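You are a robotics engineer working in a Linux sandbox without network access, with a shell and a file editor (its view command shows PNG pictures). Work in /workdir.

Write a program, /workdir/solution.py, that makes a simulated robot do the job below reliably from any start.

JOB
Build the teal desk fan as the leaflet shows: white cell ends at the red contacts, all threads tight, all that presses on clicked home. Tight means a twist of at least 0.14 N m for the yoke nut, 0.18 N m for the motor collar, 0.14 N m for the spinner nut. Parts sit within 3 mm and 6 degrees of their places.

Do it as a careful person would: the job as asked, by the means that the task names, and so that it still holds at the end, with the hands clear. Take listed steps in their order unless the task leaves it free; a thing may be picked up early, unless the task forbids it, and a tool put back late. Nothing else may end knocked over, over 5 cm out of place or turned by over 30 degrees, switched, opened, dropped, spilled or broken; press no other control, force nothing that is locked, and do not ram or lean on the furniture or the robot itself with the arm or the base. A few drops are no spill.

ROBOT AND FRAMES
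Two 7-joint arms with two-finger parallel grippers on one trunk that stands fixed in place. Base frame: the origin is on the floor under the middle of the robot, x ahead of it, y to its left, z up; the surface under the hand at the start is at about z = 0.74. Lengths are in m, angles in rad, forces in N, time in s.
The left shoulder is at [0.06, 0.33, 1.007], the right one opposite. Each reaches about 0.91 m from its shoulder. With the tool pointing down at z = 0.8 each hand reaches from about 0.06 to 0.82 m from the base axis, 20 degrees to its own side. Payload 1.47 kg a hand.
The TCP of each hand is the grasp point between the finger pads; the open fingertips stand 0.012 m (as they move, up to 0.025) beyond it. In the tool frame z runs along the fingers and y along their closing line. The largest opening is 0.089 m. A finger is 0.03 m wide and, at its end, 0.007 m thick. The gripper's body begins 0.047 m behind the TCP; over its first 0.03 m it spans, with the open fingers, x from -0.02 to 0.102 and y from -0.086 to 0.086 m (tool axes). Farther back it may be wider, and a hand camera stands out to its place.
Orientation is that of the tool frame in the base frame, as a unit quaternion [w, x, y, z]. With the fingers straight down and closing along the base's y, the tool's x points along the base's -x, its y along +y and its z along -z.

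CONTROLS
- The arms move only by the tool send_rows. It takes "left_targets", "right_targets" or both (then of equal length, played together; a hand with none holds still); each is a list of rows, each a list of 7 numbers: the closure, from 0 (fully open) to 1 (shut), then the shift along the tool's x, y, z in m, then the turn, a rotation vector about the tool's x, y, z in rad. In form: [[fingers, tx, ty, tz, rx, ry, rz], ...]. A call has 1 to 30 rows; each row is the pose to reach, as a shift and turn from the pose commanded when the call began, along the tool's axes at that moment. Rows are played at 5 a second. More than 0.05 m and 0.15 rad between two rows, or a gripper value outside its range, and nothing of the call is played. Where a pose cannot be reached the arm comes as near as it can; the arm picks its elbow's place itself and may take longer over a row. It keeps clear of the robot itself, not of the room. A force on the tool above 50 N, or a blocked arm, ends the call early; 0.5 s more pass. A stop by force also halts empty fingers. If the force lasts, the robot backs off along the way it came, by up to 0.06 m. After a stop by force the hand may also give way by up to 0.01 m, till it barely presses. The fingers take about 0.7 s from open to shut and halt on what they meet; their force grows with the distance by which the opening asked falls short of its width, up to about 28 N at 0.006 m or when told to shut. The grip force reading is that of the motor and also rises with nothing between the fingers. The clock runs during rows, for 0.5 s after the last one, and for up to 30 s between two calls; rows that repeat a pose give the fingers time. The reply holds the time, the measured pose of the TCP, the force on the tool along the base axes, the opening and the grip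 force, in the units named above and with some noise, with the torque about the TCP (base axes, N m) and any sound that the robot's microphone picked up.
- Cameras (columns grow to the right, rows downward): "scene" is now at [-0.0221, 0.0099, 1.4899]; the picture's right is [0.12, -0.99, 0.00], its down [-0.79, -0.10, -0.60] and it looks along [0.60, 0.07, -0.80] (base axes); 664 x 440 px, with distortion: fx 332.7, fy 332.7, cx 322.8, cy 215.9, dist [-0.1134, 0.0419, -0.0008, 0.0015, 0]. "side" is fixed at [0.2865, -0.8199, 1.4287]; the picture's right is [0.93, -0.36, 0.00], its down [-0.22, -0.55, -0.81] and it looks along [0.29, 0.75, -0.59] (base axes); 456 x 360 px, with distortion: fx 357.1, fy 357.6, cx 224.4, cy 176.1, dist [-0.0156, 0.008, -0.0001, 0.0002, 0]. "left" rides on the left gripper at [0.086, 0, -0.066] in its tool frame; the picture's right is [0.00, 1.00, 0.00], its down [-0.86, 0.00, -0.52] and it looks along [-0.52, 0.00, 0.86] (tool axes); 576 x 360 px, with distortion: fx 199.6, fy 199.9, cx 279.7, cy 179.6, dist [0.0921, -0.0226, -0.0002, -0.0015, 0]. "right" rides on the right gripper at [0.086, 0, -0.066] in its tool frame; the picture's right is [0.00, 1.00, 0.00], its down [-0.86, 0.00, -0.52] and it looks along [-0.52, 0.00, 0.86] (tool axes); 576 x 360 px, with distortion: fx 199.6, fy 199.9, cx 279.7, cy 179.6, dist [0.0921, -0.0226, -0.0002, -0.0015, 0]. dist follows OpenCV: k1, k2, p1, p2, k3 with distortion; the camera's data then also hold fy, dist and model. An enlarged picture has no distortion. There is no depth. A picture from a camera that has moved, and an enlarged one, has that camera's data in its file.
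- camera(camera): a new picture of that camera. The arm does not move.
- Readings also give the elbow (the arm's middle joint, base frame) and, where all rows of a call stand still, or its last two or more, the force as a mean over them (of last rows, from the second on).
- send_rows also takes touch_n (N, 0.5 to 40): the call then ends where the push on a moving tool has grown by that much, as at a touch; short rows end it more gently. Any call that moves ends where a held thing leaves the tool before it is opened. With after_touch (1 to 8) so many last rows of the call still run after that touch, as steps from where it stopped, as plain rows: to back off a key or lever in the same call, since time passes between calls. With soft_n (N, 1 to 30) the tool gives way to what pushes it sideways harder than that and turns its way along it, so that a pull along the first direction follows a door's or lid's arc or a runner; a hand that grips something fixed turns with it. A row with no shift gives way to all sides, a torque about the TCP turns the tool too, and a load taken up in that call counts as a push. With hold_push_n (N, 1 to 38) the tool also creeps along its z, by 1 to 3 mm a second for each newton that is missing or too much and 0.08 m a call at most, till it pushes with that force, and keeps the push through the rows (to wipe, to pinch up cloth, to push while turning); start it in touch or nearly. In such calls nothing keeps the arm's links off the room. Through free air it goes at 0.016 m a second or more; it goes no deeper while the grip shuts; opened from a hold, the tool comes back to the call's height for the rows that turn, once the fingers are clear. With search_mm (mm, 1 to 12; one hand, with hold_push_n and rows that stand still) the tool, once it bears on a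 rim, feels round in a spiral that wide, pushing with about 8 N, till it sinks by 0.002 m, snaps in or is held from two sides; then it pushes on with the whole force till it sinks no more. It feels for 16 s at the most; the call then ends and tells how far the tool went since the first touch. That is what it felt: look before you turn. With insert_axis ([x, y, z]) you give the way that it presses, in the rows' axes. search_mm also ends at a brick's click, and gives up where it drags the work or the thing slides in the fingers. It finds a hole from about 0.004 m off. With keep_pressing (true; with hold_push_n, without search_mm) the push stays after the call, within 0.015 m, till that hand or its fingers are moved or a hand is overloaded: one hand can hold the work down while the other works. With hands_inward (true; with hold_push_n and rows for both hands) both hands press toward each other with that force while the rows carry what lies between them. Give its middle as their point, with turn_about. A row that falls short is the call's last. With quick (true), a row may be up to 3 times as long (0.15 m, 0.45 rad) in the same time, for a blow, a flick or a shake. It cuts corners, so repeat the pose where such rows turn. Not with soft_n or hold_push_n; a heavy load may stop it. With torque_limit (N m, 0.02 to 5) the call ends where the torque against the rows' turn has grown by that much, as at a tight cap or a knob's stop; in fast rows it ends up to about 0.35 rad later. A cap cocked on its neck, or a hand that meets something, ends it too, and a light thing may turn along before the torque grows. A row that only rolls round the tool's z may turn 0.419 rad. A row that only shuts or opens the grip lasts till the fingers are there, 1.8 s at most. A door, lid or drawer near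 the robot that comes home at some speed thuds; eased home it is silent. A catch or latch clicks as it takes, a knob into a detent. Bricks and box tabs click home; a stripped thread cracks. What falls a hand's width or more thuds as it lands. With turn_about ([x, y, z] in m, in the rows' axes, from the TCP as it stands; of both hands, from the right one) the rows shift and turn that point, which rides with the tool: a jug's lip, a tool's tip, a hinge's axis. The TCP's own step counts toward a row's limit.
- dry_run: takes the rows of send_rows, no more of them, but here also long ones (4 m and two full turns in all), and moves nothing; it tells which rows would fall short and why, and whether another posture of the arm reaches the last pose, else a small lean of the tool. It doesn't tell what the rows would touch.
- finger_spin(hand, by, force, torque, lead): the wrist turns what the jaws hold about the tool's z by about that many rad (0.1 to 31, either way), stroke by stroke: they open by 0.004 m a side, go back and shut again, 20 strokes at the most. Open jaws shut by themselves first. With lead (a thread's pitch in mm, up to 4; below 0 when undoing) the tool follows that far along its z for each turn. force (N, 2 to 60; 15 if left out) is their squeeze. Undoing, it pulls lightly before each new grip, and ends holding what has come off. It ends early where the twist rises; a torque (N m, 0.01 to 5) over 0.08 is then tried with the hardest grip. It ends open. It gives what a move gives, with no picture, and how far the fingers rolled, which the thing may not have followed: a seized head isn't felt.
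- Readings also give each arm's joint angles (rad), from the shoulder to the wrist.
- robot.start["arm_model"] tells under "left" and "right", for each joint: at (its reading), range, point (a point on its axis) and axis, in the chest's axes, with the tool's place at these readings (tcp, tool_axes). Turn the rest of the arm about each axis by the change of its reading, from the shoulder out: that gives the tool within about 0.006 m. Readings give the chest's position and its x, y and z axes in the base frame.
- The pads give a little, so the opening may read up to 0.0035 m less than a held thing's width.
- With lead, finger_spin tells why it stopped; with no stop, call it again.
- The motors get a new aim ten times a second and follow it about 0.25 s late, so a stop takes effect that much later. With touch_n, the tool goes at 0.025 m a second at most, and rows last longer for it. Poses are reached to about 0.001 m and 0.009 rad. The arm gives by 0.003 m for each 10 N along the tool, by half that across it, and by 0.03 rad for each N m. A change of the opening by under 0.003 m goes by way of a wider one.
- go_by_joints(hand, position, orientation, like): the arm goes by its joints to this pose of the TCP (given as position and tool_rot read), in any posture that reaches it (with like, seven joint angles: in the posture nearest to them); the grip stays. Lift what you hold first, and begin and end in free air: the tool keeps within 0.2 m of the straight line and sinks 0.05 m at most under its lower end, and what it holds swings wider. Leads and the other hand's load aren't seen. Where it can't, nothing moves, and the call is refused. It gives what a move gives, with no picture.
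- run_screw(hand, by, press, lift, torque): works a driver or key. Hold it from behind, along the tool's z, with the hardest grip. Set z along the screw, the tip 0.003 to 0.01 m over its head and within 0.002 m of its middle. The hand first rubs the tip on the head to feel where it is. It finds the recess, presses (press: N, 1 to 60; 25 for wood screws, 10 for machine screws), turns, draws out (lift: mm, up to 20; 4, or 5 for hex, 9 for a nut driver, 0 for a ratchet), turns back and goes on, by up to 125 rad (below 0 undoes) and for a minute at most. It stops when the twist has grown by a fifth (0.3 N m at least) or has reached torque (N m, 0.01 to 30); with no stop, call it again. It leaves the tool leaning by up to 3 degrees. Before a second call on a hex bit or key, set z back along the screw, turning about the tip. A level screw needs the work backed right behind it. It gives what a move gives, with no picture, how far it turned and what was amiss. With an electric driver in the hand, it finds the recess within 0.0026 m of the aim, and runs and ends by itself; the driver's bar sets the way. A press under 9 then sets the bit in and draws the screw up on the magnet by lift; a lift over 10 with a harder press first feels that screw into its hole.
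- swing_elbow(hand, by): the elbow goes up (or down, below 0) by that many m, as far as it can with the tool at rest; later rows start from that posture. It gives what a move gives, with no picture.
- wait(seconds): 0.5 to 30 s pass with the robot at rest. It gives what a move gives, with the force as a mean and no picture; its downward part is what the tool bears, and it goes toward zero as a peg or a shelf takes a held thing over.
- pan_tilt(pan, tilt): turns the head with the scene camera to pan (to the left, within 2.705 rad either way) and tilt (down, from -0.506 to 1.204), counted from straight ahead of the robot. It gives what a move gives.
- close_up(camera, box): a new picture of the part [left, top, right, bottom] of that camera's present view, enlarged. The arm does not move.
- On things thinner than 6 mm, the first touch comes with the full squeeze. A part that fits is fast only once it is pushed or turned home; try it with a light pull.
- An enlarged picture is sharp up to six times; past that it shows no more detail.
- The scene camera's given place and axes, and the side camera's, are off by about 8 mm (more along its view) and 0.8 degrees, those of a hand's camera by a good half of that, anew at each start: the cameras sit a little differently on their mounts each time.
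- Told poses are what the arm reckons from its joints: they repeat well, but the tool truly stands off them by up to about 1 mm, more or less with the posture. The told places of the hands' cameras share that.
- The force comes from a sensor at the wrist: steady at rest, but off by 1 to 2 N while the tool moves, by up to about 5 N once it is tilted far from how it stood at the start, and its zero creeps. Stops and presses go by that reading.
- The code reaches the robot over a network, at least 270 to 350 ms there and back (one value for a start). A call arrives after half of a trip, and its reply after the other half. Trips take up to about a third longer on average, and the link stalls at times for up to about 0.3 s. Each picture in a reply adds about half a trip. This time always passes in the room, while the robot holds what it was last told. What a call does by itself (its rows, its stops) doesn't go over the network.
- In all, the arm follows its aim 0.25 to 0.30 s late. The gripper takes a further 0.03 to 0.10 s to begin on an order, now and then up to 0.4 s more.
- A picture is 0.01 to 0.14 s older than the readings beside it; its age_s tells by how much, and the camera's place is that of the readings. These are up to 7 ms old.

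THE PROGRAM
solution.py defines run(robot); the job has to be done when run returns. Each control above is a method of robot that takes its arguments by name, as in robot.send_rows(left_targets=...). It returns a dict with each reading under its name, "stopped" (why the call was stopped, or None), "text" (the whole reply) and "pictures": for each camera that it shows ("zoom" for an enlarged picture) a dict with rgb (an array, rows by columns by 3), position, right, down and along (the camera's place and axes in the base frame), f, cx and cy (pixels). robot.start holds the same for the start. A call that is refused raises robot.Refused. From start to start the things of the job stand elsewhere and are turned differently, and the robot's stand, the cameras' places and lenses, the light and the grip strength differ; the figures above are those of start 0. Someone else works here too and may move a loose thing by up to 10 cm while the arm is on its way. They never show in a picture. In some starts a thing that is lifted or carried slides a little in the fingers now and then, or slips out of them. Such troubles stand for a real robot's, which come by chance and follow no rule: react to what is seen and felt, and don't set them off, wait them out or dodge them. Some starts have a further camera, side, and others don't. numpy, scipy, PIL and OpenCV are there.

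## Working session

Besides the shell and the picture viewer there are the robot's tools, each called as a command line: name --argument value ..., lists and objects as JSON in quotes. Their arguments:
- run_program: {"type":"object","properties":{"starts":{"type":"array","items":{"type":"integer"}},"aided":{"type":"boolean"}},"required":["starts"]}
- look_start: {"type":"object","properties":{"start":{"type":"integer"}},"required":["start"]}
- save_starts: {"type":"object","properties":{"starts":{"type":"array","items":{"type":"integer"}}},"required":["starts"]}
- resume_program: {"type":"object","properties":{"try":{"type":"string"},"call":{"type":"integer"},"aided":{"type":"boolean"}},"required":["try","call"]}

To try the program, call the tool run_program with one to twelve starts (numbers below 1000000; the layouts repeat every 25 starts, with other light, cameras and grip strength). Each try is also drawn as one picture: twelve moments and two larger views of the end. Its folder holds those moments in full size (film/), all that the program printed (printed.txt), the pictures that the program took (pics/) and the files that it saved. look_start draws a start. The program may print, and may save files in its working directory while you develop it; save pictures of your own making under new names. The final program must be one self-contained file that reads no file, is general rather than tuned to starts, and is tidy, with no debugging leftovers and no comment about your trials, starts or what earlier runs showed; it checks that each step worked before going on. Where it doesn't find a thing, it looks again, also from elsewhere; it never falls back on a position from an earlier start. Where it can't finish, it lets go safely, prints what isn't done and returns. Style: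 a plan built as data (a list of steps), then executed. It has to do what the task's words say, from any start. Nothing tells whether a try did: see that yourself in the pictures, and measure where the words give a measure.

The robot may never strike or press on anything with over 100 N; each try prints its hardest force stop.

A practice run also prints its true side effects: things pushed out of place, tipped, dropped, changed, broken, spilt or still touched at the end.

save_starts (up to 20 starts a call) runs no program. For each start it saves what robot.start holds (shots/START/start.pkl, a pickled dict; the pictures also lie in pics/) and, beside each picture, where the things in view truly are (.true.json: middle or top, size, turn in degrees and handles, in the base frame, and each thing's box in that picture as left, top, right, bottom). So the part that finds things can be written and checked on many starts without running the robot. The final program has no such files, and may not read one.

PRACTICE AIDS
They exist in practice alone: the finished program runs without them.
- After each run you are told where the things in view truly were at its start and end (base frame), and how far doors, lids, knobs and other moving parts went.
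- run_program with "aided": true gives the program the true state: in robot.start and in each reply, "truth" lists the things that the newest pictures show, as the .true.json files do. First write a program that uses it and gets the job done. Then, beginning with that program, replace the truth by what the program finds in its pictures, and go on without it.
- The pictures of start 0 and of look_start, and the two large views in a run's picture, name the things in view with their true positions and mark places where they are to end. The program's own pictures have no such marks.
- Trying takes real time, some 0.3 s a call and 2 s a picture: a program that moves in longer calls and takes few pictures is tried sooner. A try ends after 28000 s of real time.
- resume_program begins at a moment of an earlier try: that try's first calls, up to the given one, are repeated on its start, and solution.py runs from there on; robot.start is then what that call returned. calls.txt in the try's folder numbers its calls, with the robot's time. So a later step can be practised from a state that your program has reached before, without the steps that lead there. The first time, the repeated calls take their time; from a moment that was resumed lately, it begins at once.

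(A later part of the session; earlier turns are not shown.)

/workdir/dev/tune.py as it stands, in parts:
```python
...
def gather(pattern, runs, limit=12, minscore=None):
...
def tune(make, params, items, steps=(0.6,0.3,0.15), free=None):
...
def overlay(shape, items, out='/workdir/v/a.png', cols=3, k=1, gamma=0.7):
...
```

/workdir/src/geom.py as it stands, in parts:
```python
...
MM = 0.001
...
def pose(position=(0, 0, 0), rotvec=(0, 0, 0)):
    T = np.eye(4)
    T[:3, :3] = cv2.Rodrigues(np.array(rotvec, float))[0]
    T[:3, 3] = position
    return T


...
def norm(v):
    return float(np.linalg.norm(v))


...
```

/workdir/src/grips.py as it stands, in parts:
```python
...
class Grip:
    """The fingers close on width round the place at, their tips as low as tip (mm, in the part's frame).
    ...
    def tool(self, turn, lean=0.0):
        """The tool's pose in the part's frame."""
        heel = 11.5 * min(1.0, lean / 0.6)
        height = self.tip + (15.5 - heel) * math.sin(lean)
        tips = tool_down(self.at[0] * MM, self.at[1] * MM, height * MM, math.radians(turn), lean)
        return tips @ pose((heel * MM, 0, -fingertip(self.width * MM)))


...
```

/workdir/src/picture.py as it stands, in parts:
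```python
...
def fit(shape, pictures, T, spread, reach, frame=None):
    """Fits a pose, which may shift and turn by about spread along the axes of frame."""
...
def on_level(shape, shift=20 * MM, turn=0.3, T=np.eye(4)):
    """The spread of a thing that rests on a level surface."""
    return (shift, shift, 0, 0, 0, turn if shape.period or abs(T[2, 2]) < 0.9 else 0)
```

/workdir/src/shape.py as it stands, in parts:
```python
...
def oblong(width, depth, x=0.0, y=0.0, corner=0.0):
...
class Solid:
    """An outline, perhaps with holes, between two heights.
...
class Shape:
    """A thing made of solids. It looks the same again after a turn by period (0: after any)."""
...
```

```bash
cd /workdir/runs; ls; ls 014_start5/fits/*.jpg | head -70 | xargs -n1 basename | tr '\n' ' '; grep -v -e press -e stroke 014_start5/log.txt | grep -v seen | sed -n 1,70p | cut -c1-200
```

```text
003_start3
004_start3
005_start3
006_start3
007_start0
007_start1
007_start10
007_start11
007_start12
007_start2
007_start4
007_start5
007_start6
007_start7
007_start8
007_start9
008_start0
008_start1
008_start3
008_start4
009_start0
009_start1
009_start3
009_start4
010_start0
010_start1
010_start3
010_start4
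011_start0
012_start0
013_start0
014_start2
014_start5
014_start6
014_start7
001_spot_base.jpg 002_spot_base.jpg 003_spot_base.jpg 004_spot_base.jpg 005_spot_shell.jpg 006_spot_collar.jpg 007_spot_knob1.jpg 008_spot_clip1.jpg 009_spot_base.jpg 010_spot_base.jpg 011_spot_base.jpg 012_spot_base.jpg 013_spot_cell1.jpg 014_spot_cell2.jpg 015_spot_rack.jpg 016_spot_knob2.jpg 017_spot_shell.jpg 018_last look_shell.jpg 019_held_shell.jpg 020_spot_base.jpg 021_last look_base.jpg 022_held_base.jpg 023_spot_weight2.jpg 024_spot_cell2.jpg 025_spot_weight1.jpg 026_last look_weight2.jpg 027_held_weight2.jpg 028_locate_base.jpg 029_held_weight2.jpg 030_locate_base.jpg 031_held_weight2.jpg 032_spot_weight2.jpg 033_last look_weight2.jpg 034_held_weight2.jpg 035_locate_base.jpg 036_locate_weight2.jpg 037_spot_weight1.jpg 038_last look_weight1.jpg 039_held_weight1.jpg 040_locate_base.jpg 041_locate_weight1.jpg 042_spot_cell1.jpg 043_spot_spinner.jpg 044_last look_cell1.jpg 045_held_cell1.jpg 046_locate_base.jpg 047_locate_cell1.jpg 048_spot_cell2.jpg 049_spot_rack.jpg 050_triangulate_cell2.jpg 051_last look_cell2.jpg 052_held_cell2.jpg 053_locate_base.jpg 054_locate_cell2.jpg 055_spot_board.jpg 056_last look_board.jpg 057_held_board.jpg 058_locate_base.jpg 059_locate_board.jpg 060_spot_shell.jpg 061_last look_shell.jpg 062_held_shell.jpg 063_locate_base.jpg 064_held_shell.jpg 065_locate_base.jpg 066_held_shell.jpg 067_spot_shell.jpg 068_last look_shell.jpg 069_held_shell.jpg 070_locate_base.jpg [10 9s] CHECKPOINT 0 call 10 real 62 
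[10 9s] === STEP 0 base 
[18 49s] spot base 0.80 #1
[18 49s] spot base 0.85 #2
[18 49s] spot base 0.83 #3
[18 49s] spot base 0.84 #4
[18 49s] calibrate right 0.84 [  1.66  -0.82  -2.   -12.64   1.65   1.87] 
[19 49s] spot shell 0.72 #5
[19 49s] spot collar 0.79 #6
[19 49s] spot knob1 0.98 #7
[19 49s] spot clip1 0.89 #8
[19 49s] site [0.38 0.04 0.74] ['shell'] 
[28 72s] spot base 0.73 #9
[28 72s] spot base 0.79 #10
[28 72s] spot base 0.75 #11
[28 72s] spot base 0.76 #12
[28 72s] calibrate left 0.80 [ 1.28 -0.11 -7.17 -7.53 -0.81  0.38] 
[29 72s] spot cell1 0.78 #13
[29 72s] spot cell2 0.38 #14
[29 72s] spot rack 0.65 #15
[29 72s] spot knob2 0.95 #16
[31 80s] spot shell 0.80 #17
[33 83s] last look shell 0.73 0.89 0.89 [-0.27 -0.16  0.    0.    0.   -0.31] #18
[35 87s] shut shell 7.60 8.00 [ 0.1 -0.1 -0.2] None 
[39 91s] held shell 0.92 [-0.71  0.4  -0.25  0.13 -0.31  1.4 ] free 0.92 [-0.71  0.41 -0.29  0.23 -2.26  1.9 ] #19
[41 95s] set down [ 0.06 -0.29  0.05] [ 0.2  0.1 -0.1] 
[45 102s] spot base 0.89 #20
[47 104s] last look base 0.82 0.79 0.90 [ 0.11 -0.14  0.    0.    0.    1.07] #21
[49 109s] shut base 72.80 73.30 [-1.2  0.7  4.1] None 
[53 114s] held base 0.79 [ 0.    0.29 -0.14  0.02 -1.73 -1.12] free 0.79 [ 0.    0.29 -0.16 -0.09 -2.42 -1.38] #22
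[55 118s] set down [0.08 0.01 0.34] [ 0.2  0.1 -0.1] 
[57 121s] CHECKPOINT 1 call 57 real 168 
[57 121s] === STEP 1 weight 
[60 126s] spot weight2 0.97 #23
[60 126s] spot cell2 0.42 #24
[60 126s] spot weight1 0.92 #25
[62 128s] last look weight2 0.92 0.65 1.00 [-0.27 -0.39  0.    0.    0.    3.98] #26
[64 132s] shut weight2 64.00 64.00 [-0.4  0.2 -0.1] None 
[68 137s] held weight2 0.77 [-0.88  0.02  0.56  0.13  4.36 -2.03] SLID 0.95 [-2.45 -0.31  2.13  0.02 17.94 -1.72] #27
[69 137s] locate base 0.70 0.67 [ 0.56 -0.26  0.    0.    0.   -0.41] #28
[71 142s] lower [-0.26  0.13  3.92] [ 0.2  0.  -0.1] [] stopped in row 7 (right hand): the force on the tool changed by as much as was asked; the commanded pose now lies on the row's line, as far alon
[73 144s] NOT HOME 3.92 
[76 146s] held weight2 0.94 [-0.   -0.23  0.01  0.04 -0.8   0.01] free 0.95 [ 0.01 -0.29 -0.01  0.28 -1.8   0.45] #29
[77 146s] locate base 0.65 0.66 [ 0.3  -0.03  0.    0.    0.   -0.05] #30
[79 152s] lower [ 0.24 -0.47  3.72] [-0.3  0.1 -1.1] [] stopped in row 7 (right hand): the force on the tool changed by as much as was asked; the commanded pose now lies on the row's line, as far alon
[81 154s] NOT HOME 3.02 
[82 155s] TROUBLE the weight2 does not go home 
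[85 158s] held weight2 0.88 [ 0.14 -0.07 -0.14 -0.17  0.85  3.05] free 0.97 [  1.75   0.32  -1.17  -0.29 -44.45   1.46] #31
[87 161s] set down [-0.19  0.21 -2.25] [-0.1  0.   0.1] 
[91 165s] spot weight2 0.97 #32
[93 167s] last look weight2 0.97 0.87 1.00 [-0.01  0.02  0.    0.    0.   -1.15] #33
[95 171s] shut weight2 64.00 64.00 [-0.6  0.1  0.1] None 
[99 176s] held weight2 0.84 [-0.92  0.04  0.47  0.1   4.6  -1.9 ] free 0.93 [-0.98  0.07  0.71  0.15 28.59 -2.18] #34
[100 176s] locate base 0.65 0.66 [-0.32  0.13  0.    0.    0.    0.79] #35
[102 181s] lower [ 0.35 -0.34  2.04] [-0.4  0.2 -1.1] [] None 
[112 191s] locate weight2 0.65 0.90 [ 0.81 -0.18  0.    0.    0.   -8.84] #36
[112 191s] after weight2 [ -52.61   14.18    4.      0.      0.   3132.75] [] 
[112 191s] CHECKPOINT 2 call 112 real 248 
[112 191s] === STEP 2 weight 
[114 195s] spot weight1 0.99 #37
[116 197s] last look weight1 1.00 0.96 1.00 [-0.18  0.16  0.    0.    0.    0.92] #38
[118 201s] shut weight1 64.00 64.00 [-0.2  0.   0.3] None 
[122 206s] held weight1 0.86 [-1.23 -0.12  0.81  0.07  6.23 -0.87] free 0.94 [-2.65  0.    2.14 -0.09 15.02 -1.31] #39
[123 206s] locate base 0.74 0.82 [-1.46 -0.08  0.    0.    0.   -2.99] #40
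[125 212s] lower [ 0.17 -0.21  2.4 ] [-0.2  0.1 -1.1] [] None 
[135 222s] locate weight1 0.67 0.90 [-0.69  0.5   0.    0.    0.   -8.57] #41
[135 222s] after weight1 [51.11 14.5   4.    0.    0.   -8.57] [] 
[135 222s] CHECKPOINT 3 call 135 real 281 
[135 222s] === STEP 3 cell 
[137 225s] spot cell1 0.83 #42
```

```bash
cd /workdir/dev; cat mont.py; python mont.py /workdir/v/a.png 2 1 ../runs/014_start5/fits/{027,028,040,058,020,046}_*.jpg
```

```text
import sys,cv2,numpy as np
# usage: mont.py out cols scale files...
out,cols,scale=sys.argv[1],int(sys.argv[2]),float(sys.argv[3])
ims=[cv2.imread(f) for f in sys.argv[4:]]
names=[f.split('/')[-1][:-4] for f in sys.argv[4:]]
ims=[cv2.resize(i,None,fx=scale,fy=scale,interpolation=cv2.INTER_AREA if scale<1 else cv2.INTER_CUBIC) for i in ims]
h=max(i.shape[0] for i in ims);w=max(i.shape[1] for i in ims)
rows=(len(ims)+cols-1)//cols
M=np.zeros((rows*h,cols*w,3),np.uint8)
for k,i in enumerate(ims):
    i=i.copy();cv2.putText(i,names[k],(3,12),0,0.4,(0,255,255),1)
    M[k//cols*h:k//cols*h+i.shape[0],k%cols*w:k%cols*w+i.shape[1]]=i
cv2.imwrite(out,M)
```

View /workdir/v/a.png

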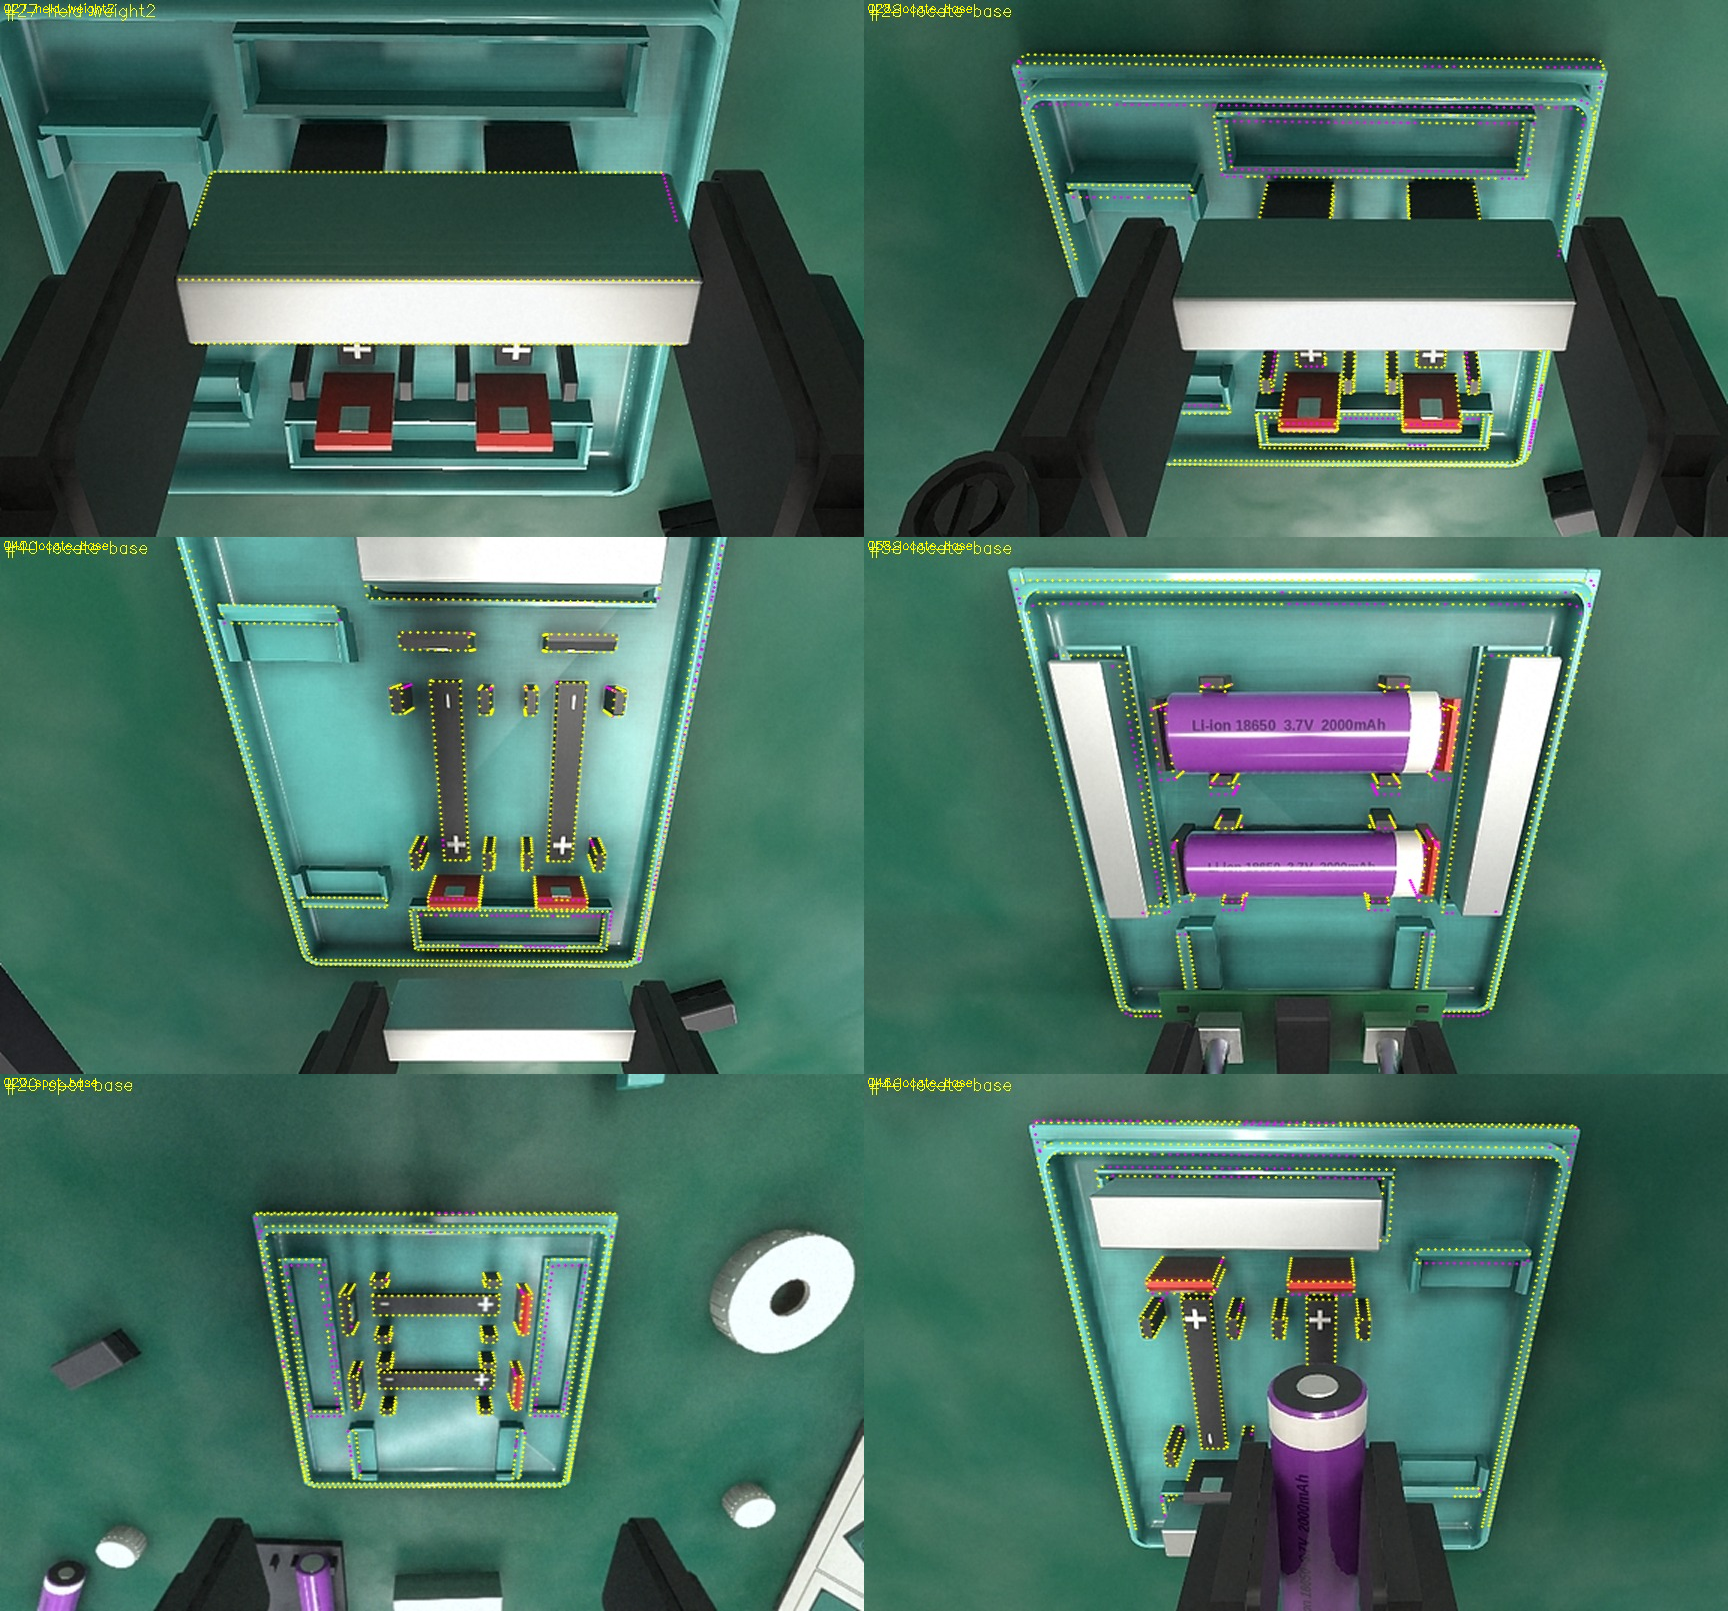

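```bash
cd /workdir/runs; for r in 008* 009* 010* 011* 014*; do echo "$r picks=$(grep -c ' shut ' $r/log.txt) slips=$(grep -c 'slipped' $r/log.txt) moved=$(grep -c -e 'not where it was' -e 'no longer under' $r/log.txt)"; done; grep -h 'TROUBLE' 014*/log.txt | cut -c1-120 | head -60; grep SLID 009*/log.txt 010*/log.txt 011*/log.txt 014*/log.txt | sed 's/\/log.txt//' | cut -c1-175
```

```text
008_start0 picks=4 slips=0 moved=0
008_start1 picks=4 slips=0 moved=0
008_start3 picks=4 slips=0 moved=0
008_start4 picks=8 slips=0 moved=0
009_start0 picks=4 slips=0 moved=0
009_start1 picks=1 slips=0 moved=0
009_start3 picks=2 slips=0 moved=0
009_start4 picks=1 slips=0 moved=0
010_start0 picks=25 slips=0 moved=0
010_start1 picks=39 slips=0 moved=0
010_start3 picks=19 slips=0 moved=2
010_start4 picks=10 slips=2 moved=0
011_start0 picks=1 slips=0 moved=0
014_start2 picks=9 slips=0 moved=1
014_start5 picks=17 slips=0 moved=0
014_start6 picks=26 slips=2 moved=0
014_start7 picks=23 slips=0 moved=0
[21 59s] TROUBLE the board is not where it was seen 
[128 218s] TROUBLE the weight2 does not go home 
[161 261s] TROUBLE the weight2 does not go home 
[194 304s] TROUBLE the weight2 does not go home 
[227 346s] TROUBLE the weight2 does not go home 
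[260 390s] TROUBLE the weight2 does not go home 
[82 155s] TROUBLE the weight2 does not go home 
[252 389s] TROUBLE the shell does not go home 
[503 806s] TROUBLE the clip2 cannot be reached 
[503 806s] TROUBLE the clip2 cannot be reached 
[503 806s] TROUBLE the clip2 cannot be reached 
[503 806s] TROUBLE the clip2 cannot be reached 
[503 806s] TROUBLE the clip2 cannot be reached 
[66 131s] TROUBLE the weight1 does not go home 
[67 134s] TROUBLE the weight1 has slipped out of the fingers 
[84 156s] TROUBLE the weight1 has slipped out of the fingers 
[83 162s] TROUBLE the weight1 does not go home 
[591 1009s] TROUBLE the spinner cannot be reached 
[591 1009s] TROUBLE the spinner cannot be reached 
[591 1009s] TROUBLE the spinner cannot be reached 
[591 1009s] TROUBLE the spinner cannot be reached 
[591 1009s] TROUBLE the spinner cannot be reached 
010_start0:[333 547s] held clip2 0.58 [ 0.18  0.02 -0.1  -0.    0.17  0.01] SLID 0.84 [-0.15  0.05  0.51  0.02 81.07 -0.25] #94
010_start0:[353 580s] held clip1 0.53 [ 0.11  0.09 -0.24  0.04 -0.15 -0.69] SLID 0.78 [ 0.72 -0.1  -1.7   0.48 98.19 -5.09] #99
010_start1:[71 139s] held weight1 0.81 [-2.29  0.23  0.9  -0.    6.16 -0.89] SLID 0.93 [-4.1  -0.28  2.55  0.28 10.17 -1.89] #23
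010_start1:[282 499s] held clip2 0.52 [-0.21  0.44 -0.28  0.21  0.31 -2.59] SLID 0.90 [ -0.39   0.6    0.14   0.98  85.19 -10.5 ] #84
010_start1:[303 529s] held clip1 0.38 [ 0.17 -0.01 -0.01  0.06 -0.05 -0.7 ] SLID 0.80 [   3.91    0.17   -3.55   -0.14 -161.78   -2.31] #89
010_start1:[317 550s] held clip1 0.61 [-0.44  0.66 -0.23 -0.13  0.34  3.32] SLID 0.81 [ -0.39   0.65   0.04   0.35 104.22   9.04] #92
010_start3:[85 151s] held weight2 0.81 [ 0.27  0.41 -0.2   0.03 -4.32 -2.45] SLID 0.96 [-2.45 -0.13  1.79  0.02 41.17  0.88] #30
010_start3:[332 551s] held clip1 0.51 [ 1.08  0.28  0.65 -0.05 -0.58  0.83] SLID 0.94 [ 0.04  0.25  1.95 -0.05 84.8   2.57] #94
010_start3:[352 578s] held clip2 0.53 [-0.91  0.15 -0.34 -0.07 -0.3   0.61] SLID 0.90 [-0.33  0.61 -1.66 -0.13 84.2  -3.16] #99
010_start4:[57 114s] held weight1 0.45 [ 0.76  0.08  0.1   0.06 -0.18 -1.39] SLID 0.90 [-2.28  0.17  3.56  0.14 32.46 -2.1 ] #21
010_start4:[74 138s] held weight2 0.79 [-1.54  0.16  0.78  0.1   5.97 -1.98] SLID 0.90 [-2.92 -0.22  2.11  0.17 18.05 -5.86] #28
014_start2:[114 200s] held weight2 0.76 [-1.34  0.51  0.83 -0.06  4.25 -0.85] SLID 0.95 [-3.22 -0.16  2.74  0.2  16.29 -2.08] #34
014_start2:[132 223s] held weight2 0.63 [ 0.82  0.14 -0.53  0.09 -7.57 -1.63] SLID 0.94 [  1.18   0.11  -0.71  -0.29 -47.69  -0.67] #38
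014_start2:[147 243s] held weight2 0.79 [-1.41  0.43  0.89 -0.27  4.77  2.94] SLID 0.95 [-2.96 -0.09  2.43 -0.25 17.39  5.35] #41
014_start2:[165 266s] held weight2 0.65 [ 0.84  0.15 -0.58 -0.   -7.72 -0.4 ] SLID 0.95 [  1.2    0.1   -0.73  -0.17 -46.87  -0.86] #45
014_start2:[180 286s] held weight2 0.81 [-2.26  0.4   0.9  -0.05  4.71 -0.54] SLID 0.95 [-3.58 -0.05  2.25  0.16 18.51 -1.18] #48
014_start2:[198 310s] held weight2 0.62 [ 0.48  0.05 -0.36 -0.13 -5.05  2.44] SLID 0.95 [  1.15   0.07  -0.66  -0.19 -48.06  -0.08] #52
014_start2:[213 328s] held weight2 0.80 [-1.7   0.51  0.84 -0.22  4.76  1.81] SLID 0.95 [-3.38 -0.09  2.51  0.04 15.44  1.21] #55
014_start2:[231 352s] held weight2 0.64 [ 0.85  0.16 -0.54  0.03 -7.79 -0.83] SLID 0.94 [  1.15   0.09  -0.68  -0.45 -46.59  -0.62] #59
014_start2:[246 372s] held weight2 0.80 [-2.1   0.4   0.8  -0.16  4.52  1.2 ] SLID 0.94 [-3.54 -0.11  2.27  0.17 17.06  0.08] #62
014_start5:[68 137s] held weight2 0.77 [-0.88  0.02  0.56  0.13  4.36 -2.03] SLID 0.95 [-2.45 -0.31  2.13  0.02 17.94 -1.72] #27
014_start5:[239 370s] held shell 0.50 [ 0.24 -0.03  0.11 -0.1  -3.22 11.68] SLID 0.85 [  0.18  -0.17  -0.1    1.93 -80.11  11.13] #64
014_start5:[255 393s] held shell 0.45 [ 0.19  0.07  0.25 -0.09 -0.78  9.06] SLID 0.86 [  0.29   0.03   0.42   1.63 -76.35  15.91] #66
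014_start5:[483 783s] held clip1 0.78 [-0.55  0.4  -0.11 -0.08 -2.69  0.33] SLID 0.93 [   0.58    0.57   -0.44   -0.12 -102.67    3.  ] #104
014_start6:[39 89s] held base 0.38 [-0.22  0.42  1.14  0.09 11.14 -2.3 ] SLID 0.75 [  0.18   0.42   5.23   1.13 -33.66  -1.89] #17
014_start6:[52 112s] held weight1 0.59 [ 0.89 -0.05 -0.12 -0.02  1.99  0.61] SLID 0.89 [-2.4  -0.12  4.85  0.27  6.52  0.68] #23
014_start6:[141 241s] held weight2 0.47 [ 1.16 -0.05 -0.14  0.01  1.72 -0.03] SLID 0.96 [ 0.46  0.07  2.41  0.38 40.36 -1.67] #44
014_start6:[433 731s] held clip1 0.83 [ 0.46 -0.06 -0.32  0.19 -4.74 -4.22] SLID 0.95 [  0.79   0.67  -0.84   0.09 -18.94  -7.27] #101
014_start7:[125 222s] held weight2 0.76 [-1.71  0.15  0.99  0.12  2.77 -2.18] SLID 0.87 [-3.63 -0.03  2.57  0.08 10.6   3.3 ] #36
```

```bash
cd /workdir/runs; grep -v -e press -e stroke -e seen -e spot 014_start6/log.txt | sed -n 3,48p | cut -c1-190; grep -v -e press -e stroke -e seen -e spot 010_start4/log.txt | sed -n 3,60p | cut -c1-190
```

```text
[18 49s] calibrate left 0.81 [ -2.28  -0.05 -10.02  -6.07   0.84  -5.59] 
[19 49s] site [0.3  0.   0.74] [] 
[28 72s] calibrate right 0.79 [ 1.68  5.35  8.11 -4.17 -8.48 -2.72] 
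[33 80s] last look base 0.74 0.70 0.90 [-0.17  0.18  0.    0.    0.    1.07] #16
[35 84s] shut base 72.80 73.30 [0.3 0.4 0.6] None 
[39 89s] held base 0.38 [-0.22  0.42  1.14  0.09 11.14 -2.3 ] SLID 0.75 [  0.18   0.42   5.23   1.13 -33.66  -1.89] #17
[41 93s] set down [0.37 0.32 0.19] [0.4 0.  1.3] 
[43 96s] CHECKPOINT 1 call 43 real 139 
[43 96s] === STEP 1 weight 
[47 102s] last look weight1 0.96 0.83 1.00 [-0.05 -0.19  0.    0.    0.    0.12] #22
[49 107s] shut weight1 64.00 64.00 [0.4 0.1 0.1] None 
[52 112s] held weight1 0.59 [ 0.89 -0.05 -0.12 -0.02  1.99  0.61] SLID 0.89 [-2.4  -0.12  4.85  0.27  6.52  0.68] #23
[53 112s] locate base 0.72 0.68 [0.04 0.23 0.   0.   0.   1.42] #24
[55 118s] lower [0.81 0.42 3.87] [0.6 0.3 0.6] [] stopped in row 7 (right hand): the force on the tool changed by as much as was asked; the commanded pose now lies on the row's line, as far 
[57 120s] NOT HOME 3.77 
[60 122s] held weight1 0.94 [-0.18 -0.09  0.13  0.11  1.18 -0.9 ] free 0.94 [-0.32 -0.13  0.26  0.32  2.96 -1.1 ] #25
[61 122s] locate base 0.71 0.68 [-0.18  0.18  0.    0.    0.    0.25] #26
[63 128s] lower [0.56 0.43 3.74] [0.4 0.2 0.3] [] stopped in row 7 (right hand): the force on the tool changed by as much as was asked; the commanded pose now lies on the row's line, as far 
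[65 130s] NOT HOME 3.64 
[66 131s] TROUBLE the weight1 does not go home 
[67 134s] TROUBLE the weight1 has slipped out of the fingers 
[75 138s] candidate weight1 0.99 [0.56 0.05 0.75] 0.00 
[81 151s] last look weight1 0.94 0.79 1.00 [-0.09  0.14  0.    0.    0.   -0.6 ] #29
[83 155s] shut weight1 64.00 64.00 [-0.4  0.3  0.2] None 
[84 156s] TROUBLE the weight1 has slipped out of the fingers 
[92 161s] candidate weight1 0.99 [0.56 0.05 0.75] 0.00 
[98 173s] last look weight1 0.95 0.80 1.00 [ 0.16 -0.07  0.    0.    0.   -0.36] #32
[100 177s] shut weight1 64.00 64.00 [-0.4 -0.1  0.1] None 
[104 183s] held weight1 0.91 [-1.38  0.18  0.47 -0.01  0.36 -1.2 ] free 0.93 [-1.75  0.17  0.81 -0.59 -1.76 -1.74] #33
[105 183s] locate base 0.77 0.86 [-0.77  0.06  0.    0.    0.    8.23] #34
[107 188s] lower [-0.16 -0.04  2.33] [-0.4  0.6 -1.3] [] None 
[117 198s] locate weight1 0.75 0.90 [1.18 0.29 0.   0.   0.   1.22] #35
[117 198s] after weight1 [-50.62  14.29   4.     0.     0.     1.22] [] 
[117 198s] CHECKPOINT 2 call 117 real 257 
[117 198s] === STEP 2 weight 
[122 209s] last look weight2 0.95 0.90 1.00 [ 0.21 -0.25  0.    0.    0.   -0.4 ] #39
[124 213s] shut weight2 12.00 12.00 [0.5 0.4 0.6] None 
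[127 218s] held weight2 0.75 [-0.47  0.72  0.07  0.07 -1.54 -6.22] free 0.80 [ -1.47   0.71   0.97   0.1  -14.27  -7.23] #40
[129 222s] set down [ 0.22 -0.24 -0.07] [0.1 0.4 0.8] 
[135 230s] last look weight2 0.94 0.76 1.00 [ 0.11 -0.55  0.    0.    0.    0.19] #43
[137 235s] shut weight2 64.00 64.00 [-0.1  0.4  0.4] None 
[141 241s] held weight2 0.47 [ 1.16 -0.05 -0.14  0.01  1.72 -0.03] SLID 0.96 [ 0.46  0.07  2.41  0.38 40.36 -1.67] #44
[142 241s] locate base 0.76 0.76 [ 0.07 -0.23  0.    0.    0.   -9.04] #45
[144 246s] lower [0.09 0.01 1.69] [ 0.3  2.1 -0.6] [] None 
[151 253s] locate weight2 0.71 0.91 [-1.02 -0.07  0.    0.    0.   -4.45] #46
[151 253s] after weight2 [  52.82   14.07    4.      0.      0.   3137.15] [] 
[18 49s] calibrate left 0.81 [ 2.85  3.26 -2.97 -1.73  6.67 -2.02] 
[19 49s] site [ 0.5  -0.03  0.74] [] 
[28 72s] calibrate right 0.77 [-1.18  2.73  0.27  4.31 -0.02 -6.1 ] 
[33 81s] last look base 0.82 0.75 0.90 [ 0.3   0.04  0.    0.    0.   -1.18] #15
[35 85s] shut base 73.20 73.30 [-1.  -0.4  0.7] None 
[37 89s] TROUBLE the base has slipped out of the fingers 
[45 93s] candidate base 0.87 [ 0.5  -0.03  0.75] 0.00 
[47 101s] CHECKPOINT 1 call 47 real 170 
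[47 101s] === STEP 1 weight 
[51 106s] last look weight1 0.96 0.82 1.00 [-0.03 -0.53  0.    0.    0.   -0.16] #20
[53 110s] shut weight1 64.00 64.00 [-0.5  0.1  0.3] None 
[57 114s] held weight1 0.45 [ 0.76  0.08  0.1   0.06 -0.18 -1.39] SLID 0.90 [-2.28  0.17  3.56  0.14 32.46 -2.1 ] #21
[58 114s] host base 0.71 [-0.07 -0.35  0.    0.    0.   -0.69] #22
[60 119s] lower [-0.47 -0.06  3.42] [-0.4 -0.4 -1. ]  
[64 123s] after weight1 0.85 [ -51.25   14.91    2.62    2.12    0.67 3139.28] #23
[64 123s] CHECKPOINT 2 call 64 real 196 
[64 123s] === STEP 2 weight 
[68 129s] last look weight2 0.92 0.68 1.00 [-0.38 -0.38  0.    0.    0.   -1.35] #27
[70 133s] shut weight2 64.00 64.00 [0.2 0.  0.4] None 
[74 138s] held weight2 0.79 [-1.54  0.16  0.78  0.1   5.97 -1.98] SLID 0.90 [-2.92 -0.22  2.11  0.17 18.05 -5.86] #28
[75 138s] host base 0.80 [-0.3   1.27  0.    0.    0.   -1.54] #29
[77 143s] lower [-0.13 -0.47  2.54] [-0.1 -0.4 -0.7]  
[81 148s] after weight2 0.76 [  51.82   15.06    2.34    1.42    0.78 3139.42] #30
[81 148s] CHECKPOINT 3 call 81 real 222 
[81 148s] === STEP 3 cell 
[85 152s] triangulate cell2 0.75 [ 550.38 -181.3   745.17] 0.05 #32
[88 156s] last look cell2 0.66 0.84 1.00 [-0.49  0.11  0.    0.    0.   16.58] #33
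[90 159s] shut cell2 18.40 18.40 [-0.3  0.3  0.3] None 
[94 163s] held cell2 0.72 [-0.63  0.07  0.45  0.    2.39 -2.7 ] free 0.76 [-0.37  0.16 -0.41  0.01 37.48 -2.15] #34
[95 163s] host base 0.73 [ 0.49 -0.3   0.    0.    0.    2.33] #35
[97 167s] lower [0.17 0.05 8.29] [-0.2  0.  -0.2]  
[103 176s] after cell2 0.63 [ 0.11 -3.25  6.    1.65 -4.38 -1.9 ] #36
[103 176s] CHECKPOINT 4 call 103 real 254 
[103 176s] === STEP 4 cell 
[107 181s] last look cell1 0.77 0.78 1.00 [ 0.13 -0.08  0.    0.    0.   -1.08] #38
[109 184s] shut cell1 18.40 18.40 [-0.4  0.2  0.2] None 
[113 192s] held cell1 0.78 [ 0.51  0.22 -0.51  0.   -1.34 -2.84] free 0.80 [ 0.95  0.24 -0.97  0.02  2.43 -4.84] #39
[114 192s] host base 0.74 [ 0.18  0.63  0.    0.    0.   -0.15] #40
[116 196s] lower [ 0.29 -0.32  6.81] [ 0.3 -0.1 -0.4]  
[121 204s] after cell1 0.85 [-0.37 30.17  8.71  1.42  2.75  0.35] #41
[121 204s] CHECKPOINT 5 call 121 real 290 
[121 204s] === STEP 5 dial board 
[126 214s] last look board 0.91 0.70 1.00 [-0.28  0.06  0.    0.    0.    2.51] #44
[128 218s] shut board 50.00 49.70 [-0.6 -0.3  0.3] None 
[132 224s] held board 0.73 [ 0.44  0.21 -0.22  0.16 -1.34 -3.28] free 0.74 [ 0.56  0.2  -0.34  0.05 -5.44 -4.31] #45
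[133 224s] host base 0.82 [ 0.52  0.48  0.    0.    0.   -0.09] #46
[135 228s] lower [0.18 0.07 1.02] [ 0.4  0.3 -1.7] heard: snap 
[141 236s] after board 0.57 [  -0.44  -42.19    6.42    2.06   -4.82 3135.09] #47
[141 236s] CHECKPOINT 6 call 141 real 327 
[141 236s] === STEP 6 shell 
[145 243s] last look shell 0.71 0.86 0.75 [-0.03 -0.1   0.    0.    0.   -0.34] #49
[147 247s] shut shell 7.20 8.00 [-0.5  0.1  0.2] None 
[151 254s] held shell 0.85 [0.15 0.01 0.06 0.04 0.18 0.85] free 0.85 [0.15 0.02 0.07 0.18 0.3  0.94] #50
[152 254s] host base 0.64 [ 0.25  0.5   0.    0.    0.   -0.18] #51
[154 261s] lower [-0.   -0.01  2.94] [ 0.3  0.3 -2.2] heard: snap 
[162 272s] after shell 0.80 [-1.49  2.47  6.55  6.12 -0.89  2.1 ] #52
[162 272s] CHECKPOINT 7 call 162 real 373 
[162 272s] === STEP 7 knob 
```

```bash
cd /workdir/runs; awk '/^\[67\]/,/^\[68\]/' 014_start6/replies.txt | cut -c1-420 | head -12; awk '/^\[84\]/,/^\[85\]/' 014_start6/replies.txt | cut -c1-420 | head -14; grep -n -i -e 'left the tool' -e thud -e 'slid' */replies.txt | cut -c1-220 | head -20
```

```text
[67] go_by_joints {'hand': 'right', 'position': [0.5807240103517752, 0.04081241520844307, 0.8006564474433511], 'orientation': [0.002973506200311096, 0.9524676257364632, 0.3045817841272222, -0.005149462369971508], 'like': [0.6195315872978199, 0.7671643402042219, 0.0, 1.4147956132515929, -0.0030523824195580578, 0.9712572321848327, 0.002256620639343122]} []
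clock: 133.6
left_position: [0.2698, 0.3297, 1.2199]
left_tool_rot: [0.001, 1.0, 0.0, 0.001]
left_wrist_force: [-0.4, 0.3, -0.1]
left_wrist_torque: [-0.05, -0.06, 0.0]
left_finger_gap: 0.0887
left_grip_force: 0.0
left_joint angles: [0.0, -0.716, 0.0, 1.888, 0.002, 1.967, 0.0]
left_elbow: [-0.0921, 0.3302, 1.2631]
right_position: [0.5812, 0.0407, 0.8003]
right_tool_rot: [0.003, 0.953, 0.303, -0.007]
[84] send_rows {} [(1, [1.0, 0.0, 0.0, -0.025, 0.0, 0.0, -0.0])]
clock: 156.3
left_position: [0.5608, 0.0525, 0.7963]
left_tool_rot: [0.002, 0.924, 0.383, 0.0]
left_wrist_force: [-0.3, 0.2, 0.1]
left_wrist_torque: [-0.03, -0.05, 0.01]
left_finger_gap: 0.0532
left_grip_force: 0.1
left_joint angles: [0.503, 0.552, 0.002, 1.801, 0.002, 0.787, 1.29]
left_elbow: [0.234, 0.2342, 1.2291]
right_position: [0.2705, -0.3295, 1.2203]
right_tool_rot: [0.001, 1.0, 0.001, -0.001]
right_wrist_force: [0.2, -0.1, 0.5]
right_wrist_torque: [0.01, 0.02, -0.01]
009_start3/replies.txt:666:stopped (left hand): the held thing left the tool; the commanded pose is now the measured one
010_start1/replies.txt:4218:heard: thud, thud
010_start4/replies.txt:423:stopped (right hand): the held thing left the tool; the commanded pose is now the measured one
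014_start6/replies.txt:945:stopped (right hand): the held thing left the tool; the commanded pose is now the measured one
```

```bash
cd /workdir/runs; sed -n 640,667p 009_start3/replies.txt | grep -v -e elbow -e joint\ a -e chest -e torque| cut -c1-260; grep -v -e press -e stroke -e seen 010_start4/log.txt | sed -n '/STEP 7/,$p' | cut -c1-160 | head -20; grep -n -B22 'thud, thud' 010_start1/replies.txt | grep -e '\[.*\] [a-z_]* {' -e position -e gap | cut -c1-250; grep -v -e press -e stroke -e seen 009_start3/log.txt | tail -8 | cut -c1-160
```

```text
left joints allow a turn about the tool's z of: [2.618, -4.712]
head pan, tilt: [0.0, 0.901]
[48] go_by_joints {'hand': 'left', 'position': [0.31384623822684077, 0.06280410510840614, 0.8125991630482102], 'orientation': [0.00115559420859921, -0.7069400283490939, 0.7072720821014757, -0.0008141250830143058], 'like': [0.8115583586948482, -0.04771729214079
clock: 103.7
left_position: [0.3141, 0.063, 0.8129]
left_tool_rot: [-0.004, 0.708, -0.706, 0.003]
left_wrist_force: [-0.2, 0.3, 0.0]
left_finger_gap: 0.0
left_grip_force: 22.3
right_position: [0.2701, -0.3301, 1.2201]
right_tool_rot: [-0.001, 1.0, 0.0, 0.0]
right_wrist_force: [-0.2, -0.1, -0.3]
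right_finger_gap: 0.0889
right_grip_force: 0.2
head pan, tilt: [0.0, 0.901]
stopped (left hand): the held thing left the tool; the commanded pose is now the measured one
[162 272s] === STEP 7 knob 
[165 276s] spot knob2 0.96 #53
[167 279s] last look knob2 0.92 0.86 1.00 [-0.2  -0.02  0.    0.    0.    0.  ] #54
[169 282s] shut knob2 20.00 20.00 [-0.5 -0.1  0.2] None 
[172 287s] TROUBLE the knob2 has slipped out of the fingers 
[180 292s] candidate knob2 0.81 [0.42 0.11 0.75] 1.57 
[182 299s] spot knob2 0.92 #55
[185 306s] spot knob1 0.93 #56
[185 306s] spot spinner 0.92 #57
[187 309s] last look knob1 0.94 0.80 1.00 [-0.13 -0.13  0.    0.    0.    0.  ] #58
[189 313s] shut knob1 19.60 20.00 [-0.3 -0.4  0.5] None 
[194 319s] held knob1 0.78 [-0.35  0.28 -0.14  0.03 -0.6   0.  ] free 0.79 [-0.19  0.28 -0.27  0.15 -5.64 -0.  ] #59
[196 322s] set down [ 0.2  -0.39  0.05] [-0.5 -0.3  0.3] 
[200 327s] spot knob1 0.95 #60
[202 329s] last look knob1 0.91 0.80 1.00 [-0.12 -0.18  0.    0.    0.    0.  ] #61
[204 333s] shut knob1 19.60 20.00 [-0.3 -0.2  0.6] None 
[208 337s] held knob1 0.71 [-0.7   0.35 -0.11  0.03 -0.6   0.  ] free 0.70 [   0.04    0.23   -0.09   -0.13 -218.49    0.01] #62
[209 337s] host shell 0.86 [0.07 0.45 0.   0.   0.   1.28] #63
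[211 342s] lower [-0.02 -0.03  0.44] [-0.3 -0.6 -0.7] heard: snap 
[216 348s] after knob1 0.85 [ -22.74  -40.62   27.93    1.2    -3.84 1837.89] #64
4196-left_position: [0.738, 0.2134, 0.7711]
4201-left_finger_gap: 0.0381
4205-right_position: [0.2706, -0.3301, 1.2203]
4210-right_finger_gap: 0.0888
4215-chest position: [-0.0001, -0.0001, 1.007]
[40 86s] spot base 0.62 #16
[40 86s] calibrate left 0.80 [ 2.48 -0.04  7.75 -2.64 -6.1  -4.97] 
[41 86s] spot weight2 0.60 #17
[41 86s] CHECKPOINT 1 call 41 real 131 
[41 86s] === STEP 1 weight 
[43 95s] spot weight2 0.98 #18
[45 98s] approach weight2 [-0.01  0.22 -0.11 -1.63 -1.15 -0.66] [-0.2  0.3  0.2] 
[46 100s] shut weight2 63.80 64.00 [-0.4  0.6  0.1] None 
```

```bash
cd /workdir/dev; cat > /tmp/t1.py <<'EOF'
import sys; sys.path.insert(0,'/workdir/dev')
from tune import *
items=gather('held_weight',['014_start2','014_start5','014_start7','010_start0','010_start1'],40)
good=[]
for it in items:
    kind,f,p,d=it
    A,gap=min(d['arms'],key=lambda a:norm(a[0][:3,3]-d['pose'][:3,3]))
    if gap<0.05: continue
    h=inv(A)@d['pose']
    line=[l for l in open('/workdir/runs/'+f.split('/')[0]+'/log.txt') if l.strip().endswith('#%d'%int(f[-7:-4]))][0]
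    first='shut' in open('/workdir/runs/'+f.split('/')[0]+'/log.txt').read().split(line)[0].splitlines()[-1]
    if not first: continue
    T=A@inv(Grip(64,10.5).tool(0)); d['pose']=T; d['A']=A
    good.append(it)
print(len(good))
import tune as tn
def evaluate(shape, items, keep=False):
    res=[]
    for kind,f,p,d in items:
        T=d['pose']
        if kind=='held': res.append(fit(shape,[p],T,(1.0*MM,0.5*MM,0.2*MM,0.002,0.004,0.01),1.5*MM,T@pose(shape.middle)))
        else: res.append(fit(shape,[p],T,on_level(shape,2*MM,0.02),1.5*MM))
    return res
tn.evaluate=evaluate
good=good[:9]+gather('last look_weight',['014_start2','014_start5','014_start7','010_start0','010_start1'],6)
def make(w,l,h,low): return Shape(180,Solid(oblong(w,l),low,h,"light",mirror=True,side=0.4,foot=0.5))
q=tn.tune(make,dict(w=12,l=64,h=20,low=0),good)
for it,r in zip(good,evaluate(make(**q),good)): print(it[0],it[1][:10],r.values*1000)
tn.overlay(make(**q),good[:4]+good[-2:],cols=2,k=1.3)
EOF
python /tmp/t1.py
```

```text
17
start 0.692
0.6 0.799 {'w': 11.4, 'l': 63.4, 'h': 20, 'low': 0}
0.3 0.827 {'w': 11.1, 'l': 63.4, 'h': 20, 'low': 0}
0.15 0.827 {'w': 11.1, 'l': 63.4, 'h': 20, 'low': 0}
[('held', 0.05), ('held', 0.95), ('held', 0.95), ('held', 0.95), ('held', 0.94), ('held', 0.94), ('held', 0.93), ('held', 0.95), ('held', 0.92), ('last', 0.68), ('last', 0.89), ('last', 0.9), ('last', 0.91), ('last', 0.91), ('last', 0.52)]
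held 014_start2 [ 0.02  0.12  0.   -0.03 -0.03 -1.55]
held 014_start2 [-0.09 -0.84 -0.1   0.3   8.67 -2.49]
held 014_start2 [-0.58 -0.79  0.17  0.03  6.64 -6.51]
held 014_start2 [-0.53 -0.86  0.    0.12  7.79 -0.71]
held 014_start2 [-0.45 -0.81  0.09  0.37  9.23  0.77]
held 014_start2 [-0.51 -0.81 -0.08  0.5   8.13 -0.08]
held 014_start5 [-0.42 -0.21  0.48 -0.07  7.35 -3.67]
held 014_start5 [ 0.76 -0.32  0.22  0.05  9.48 -3.99]
held 014_start5 [ 0.32 -0.27  0.33 -0.1  10.7  -2.23]
last look 014_start2 [ 0.43  0.07  0.    0.    0.   -0.88]
last look 014_start2 [-0.49  0.14  0.    0.    0.   -0.39]
last look 014_start2 [-0.53  0.29  0.    0.    0.   -1.15]
last look 014_start2 [-0.52  0.18  0.    0.    0.    0.48]
last look 014_start7 [-0.29  0.28  0.    0.    0.   -0.18]
last look 014_start7 [ 0.21 -0.02  0.    0.    0.    1.27]
```

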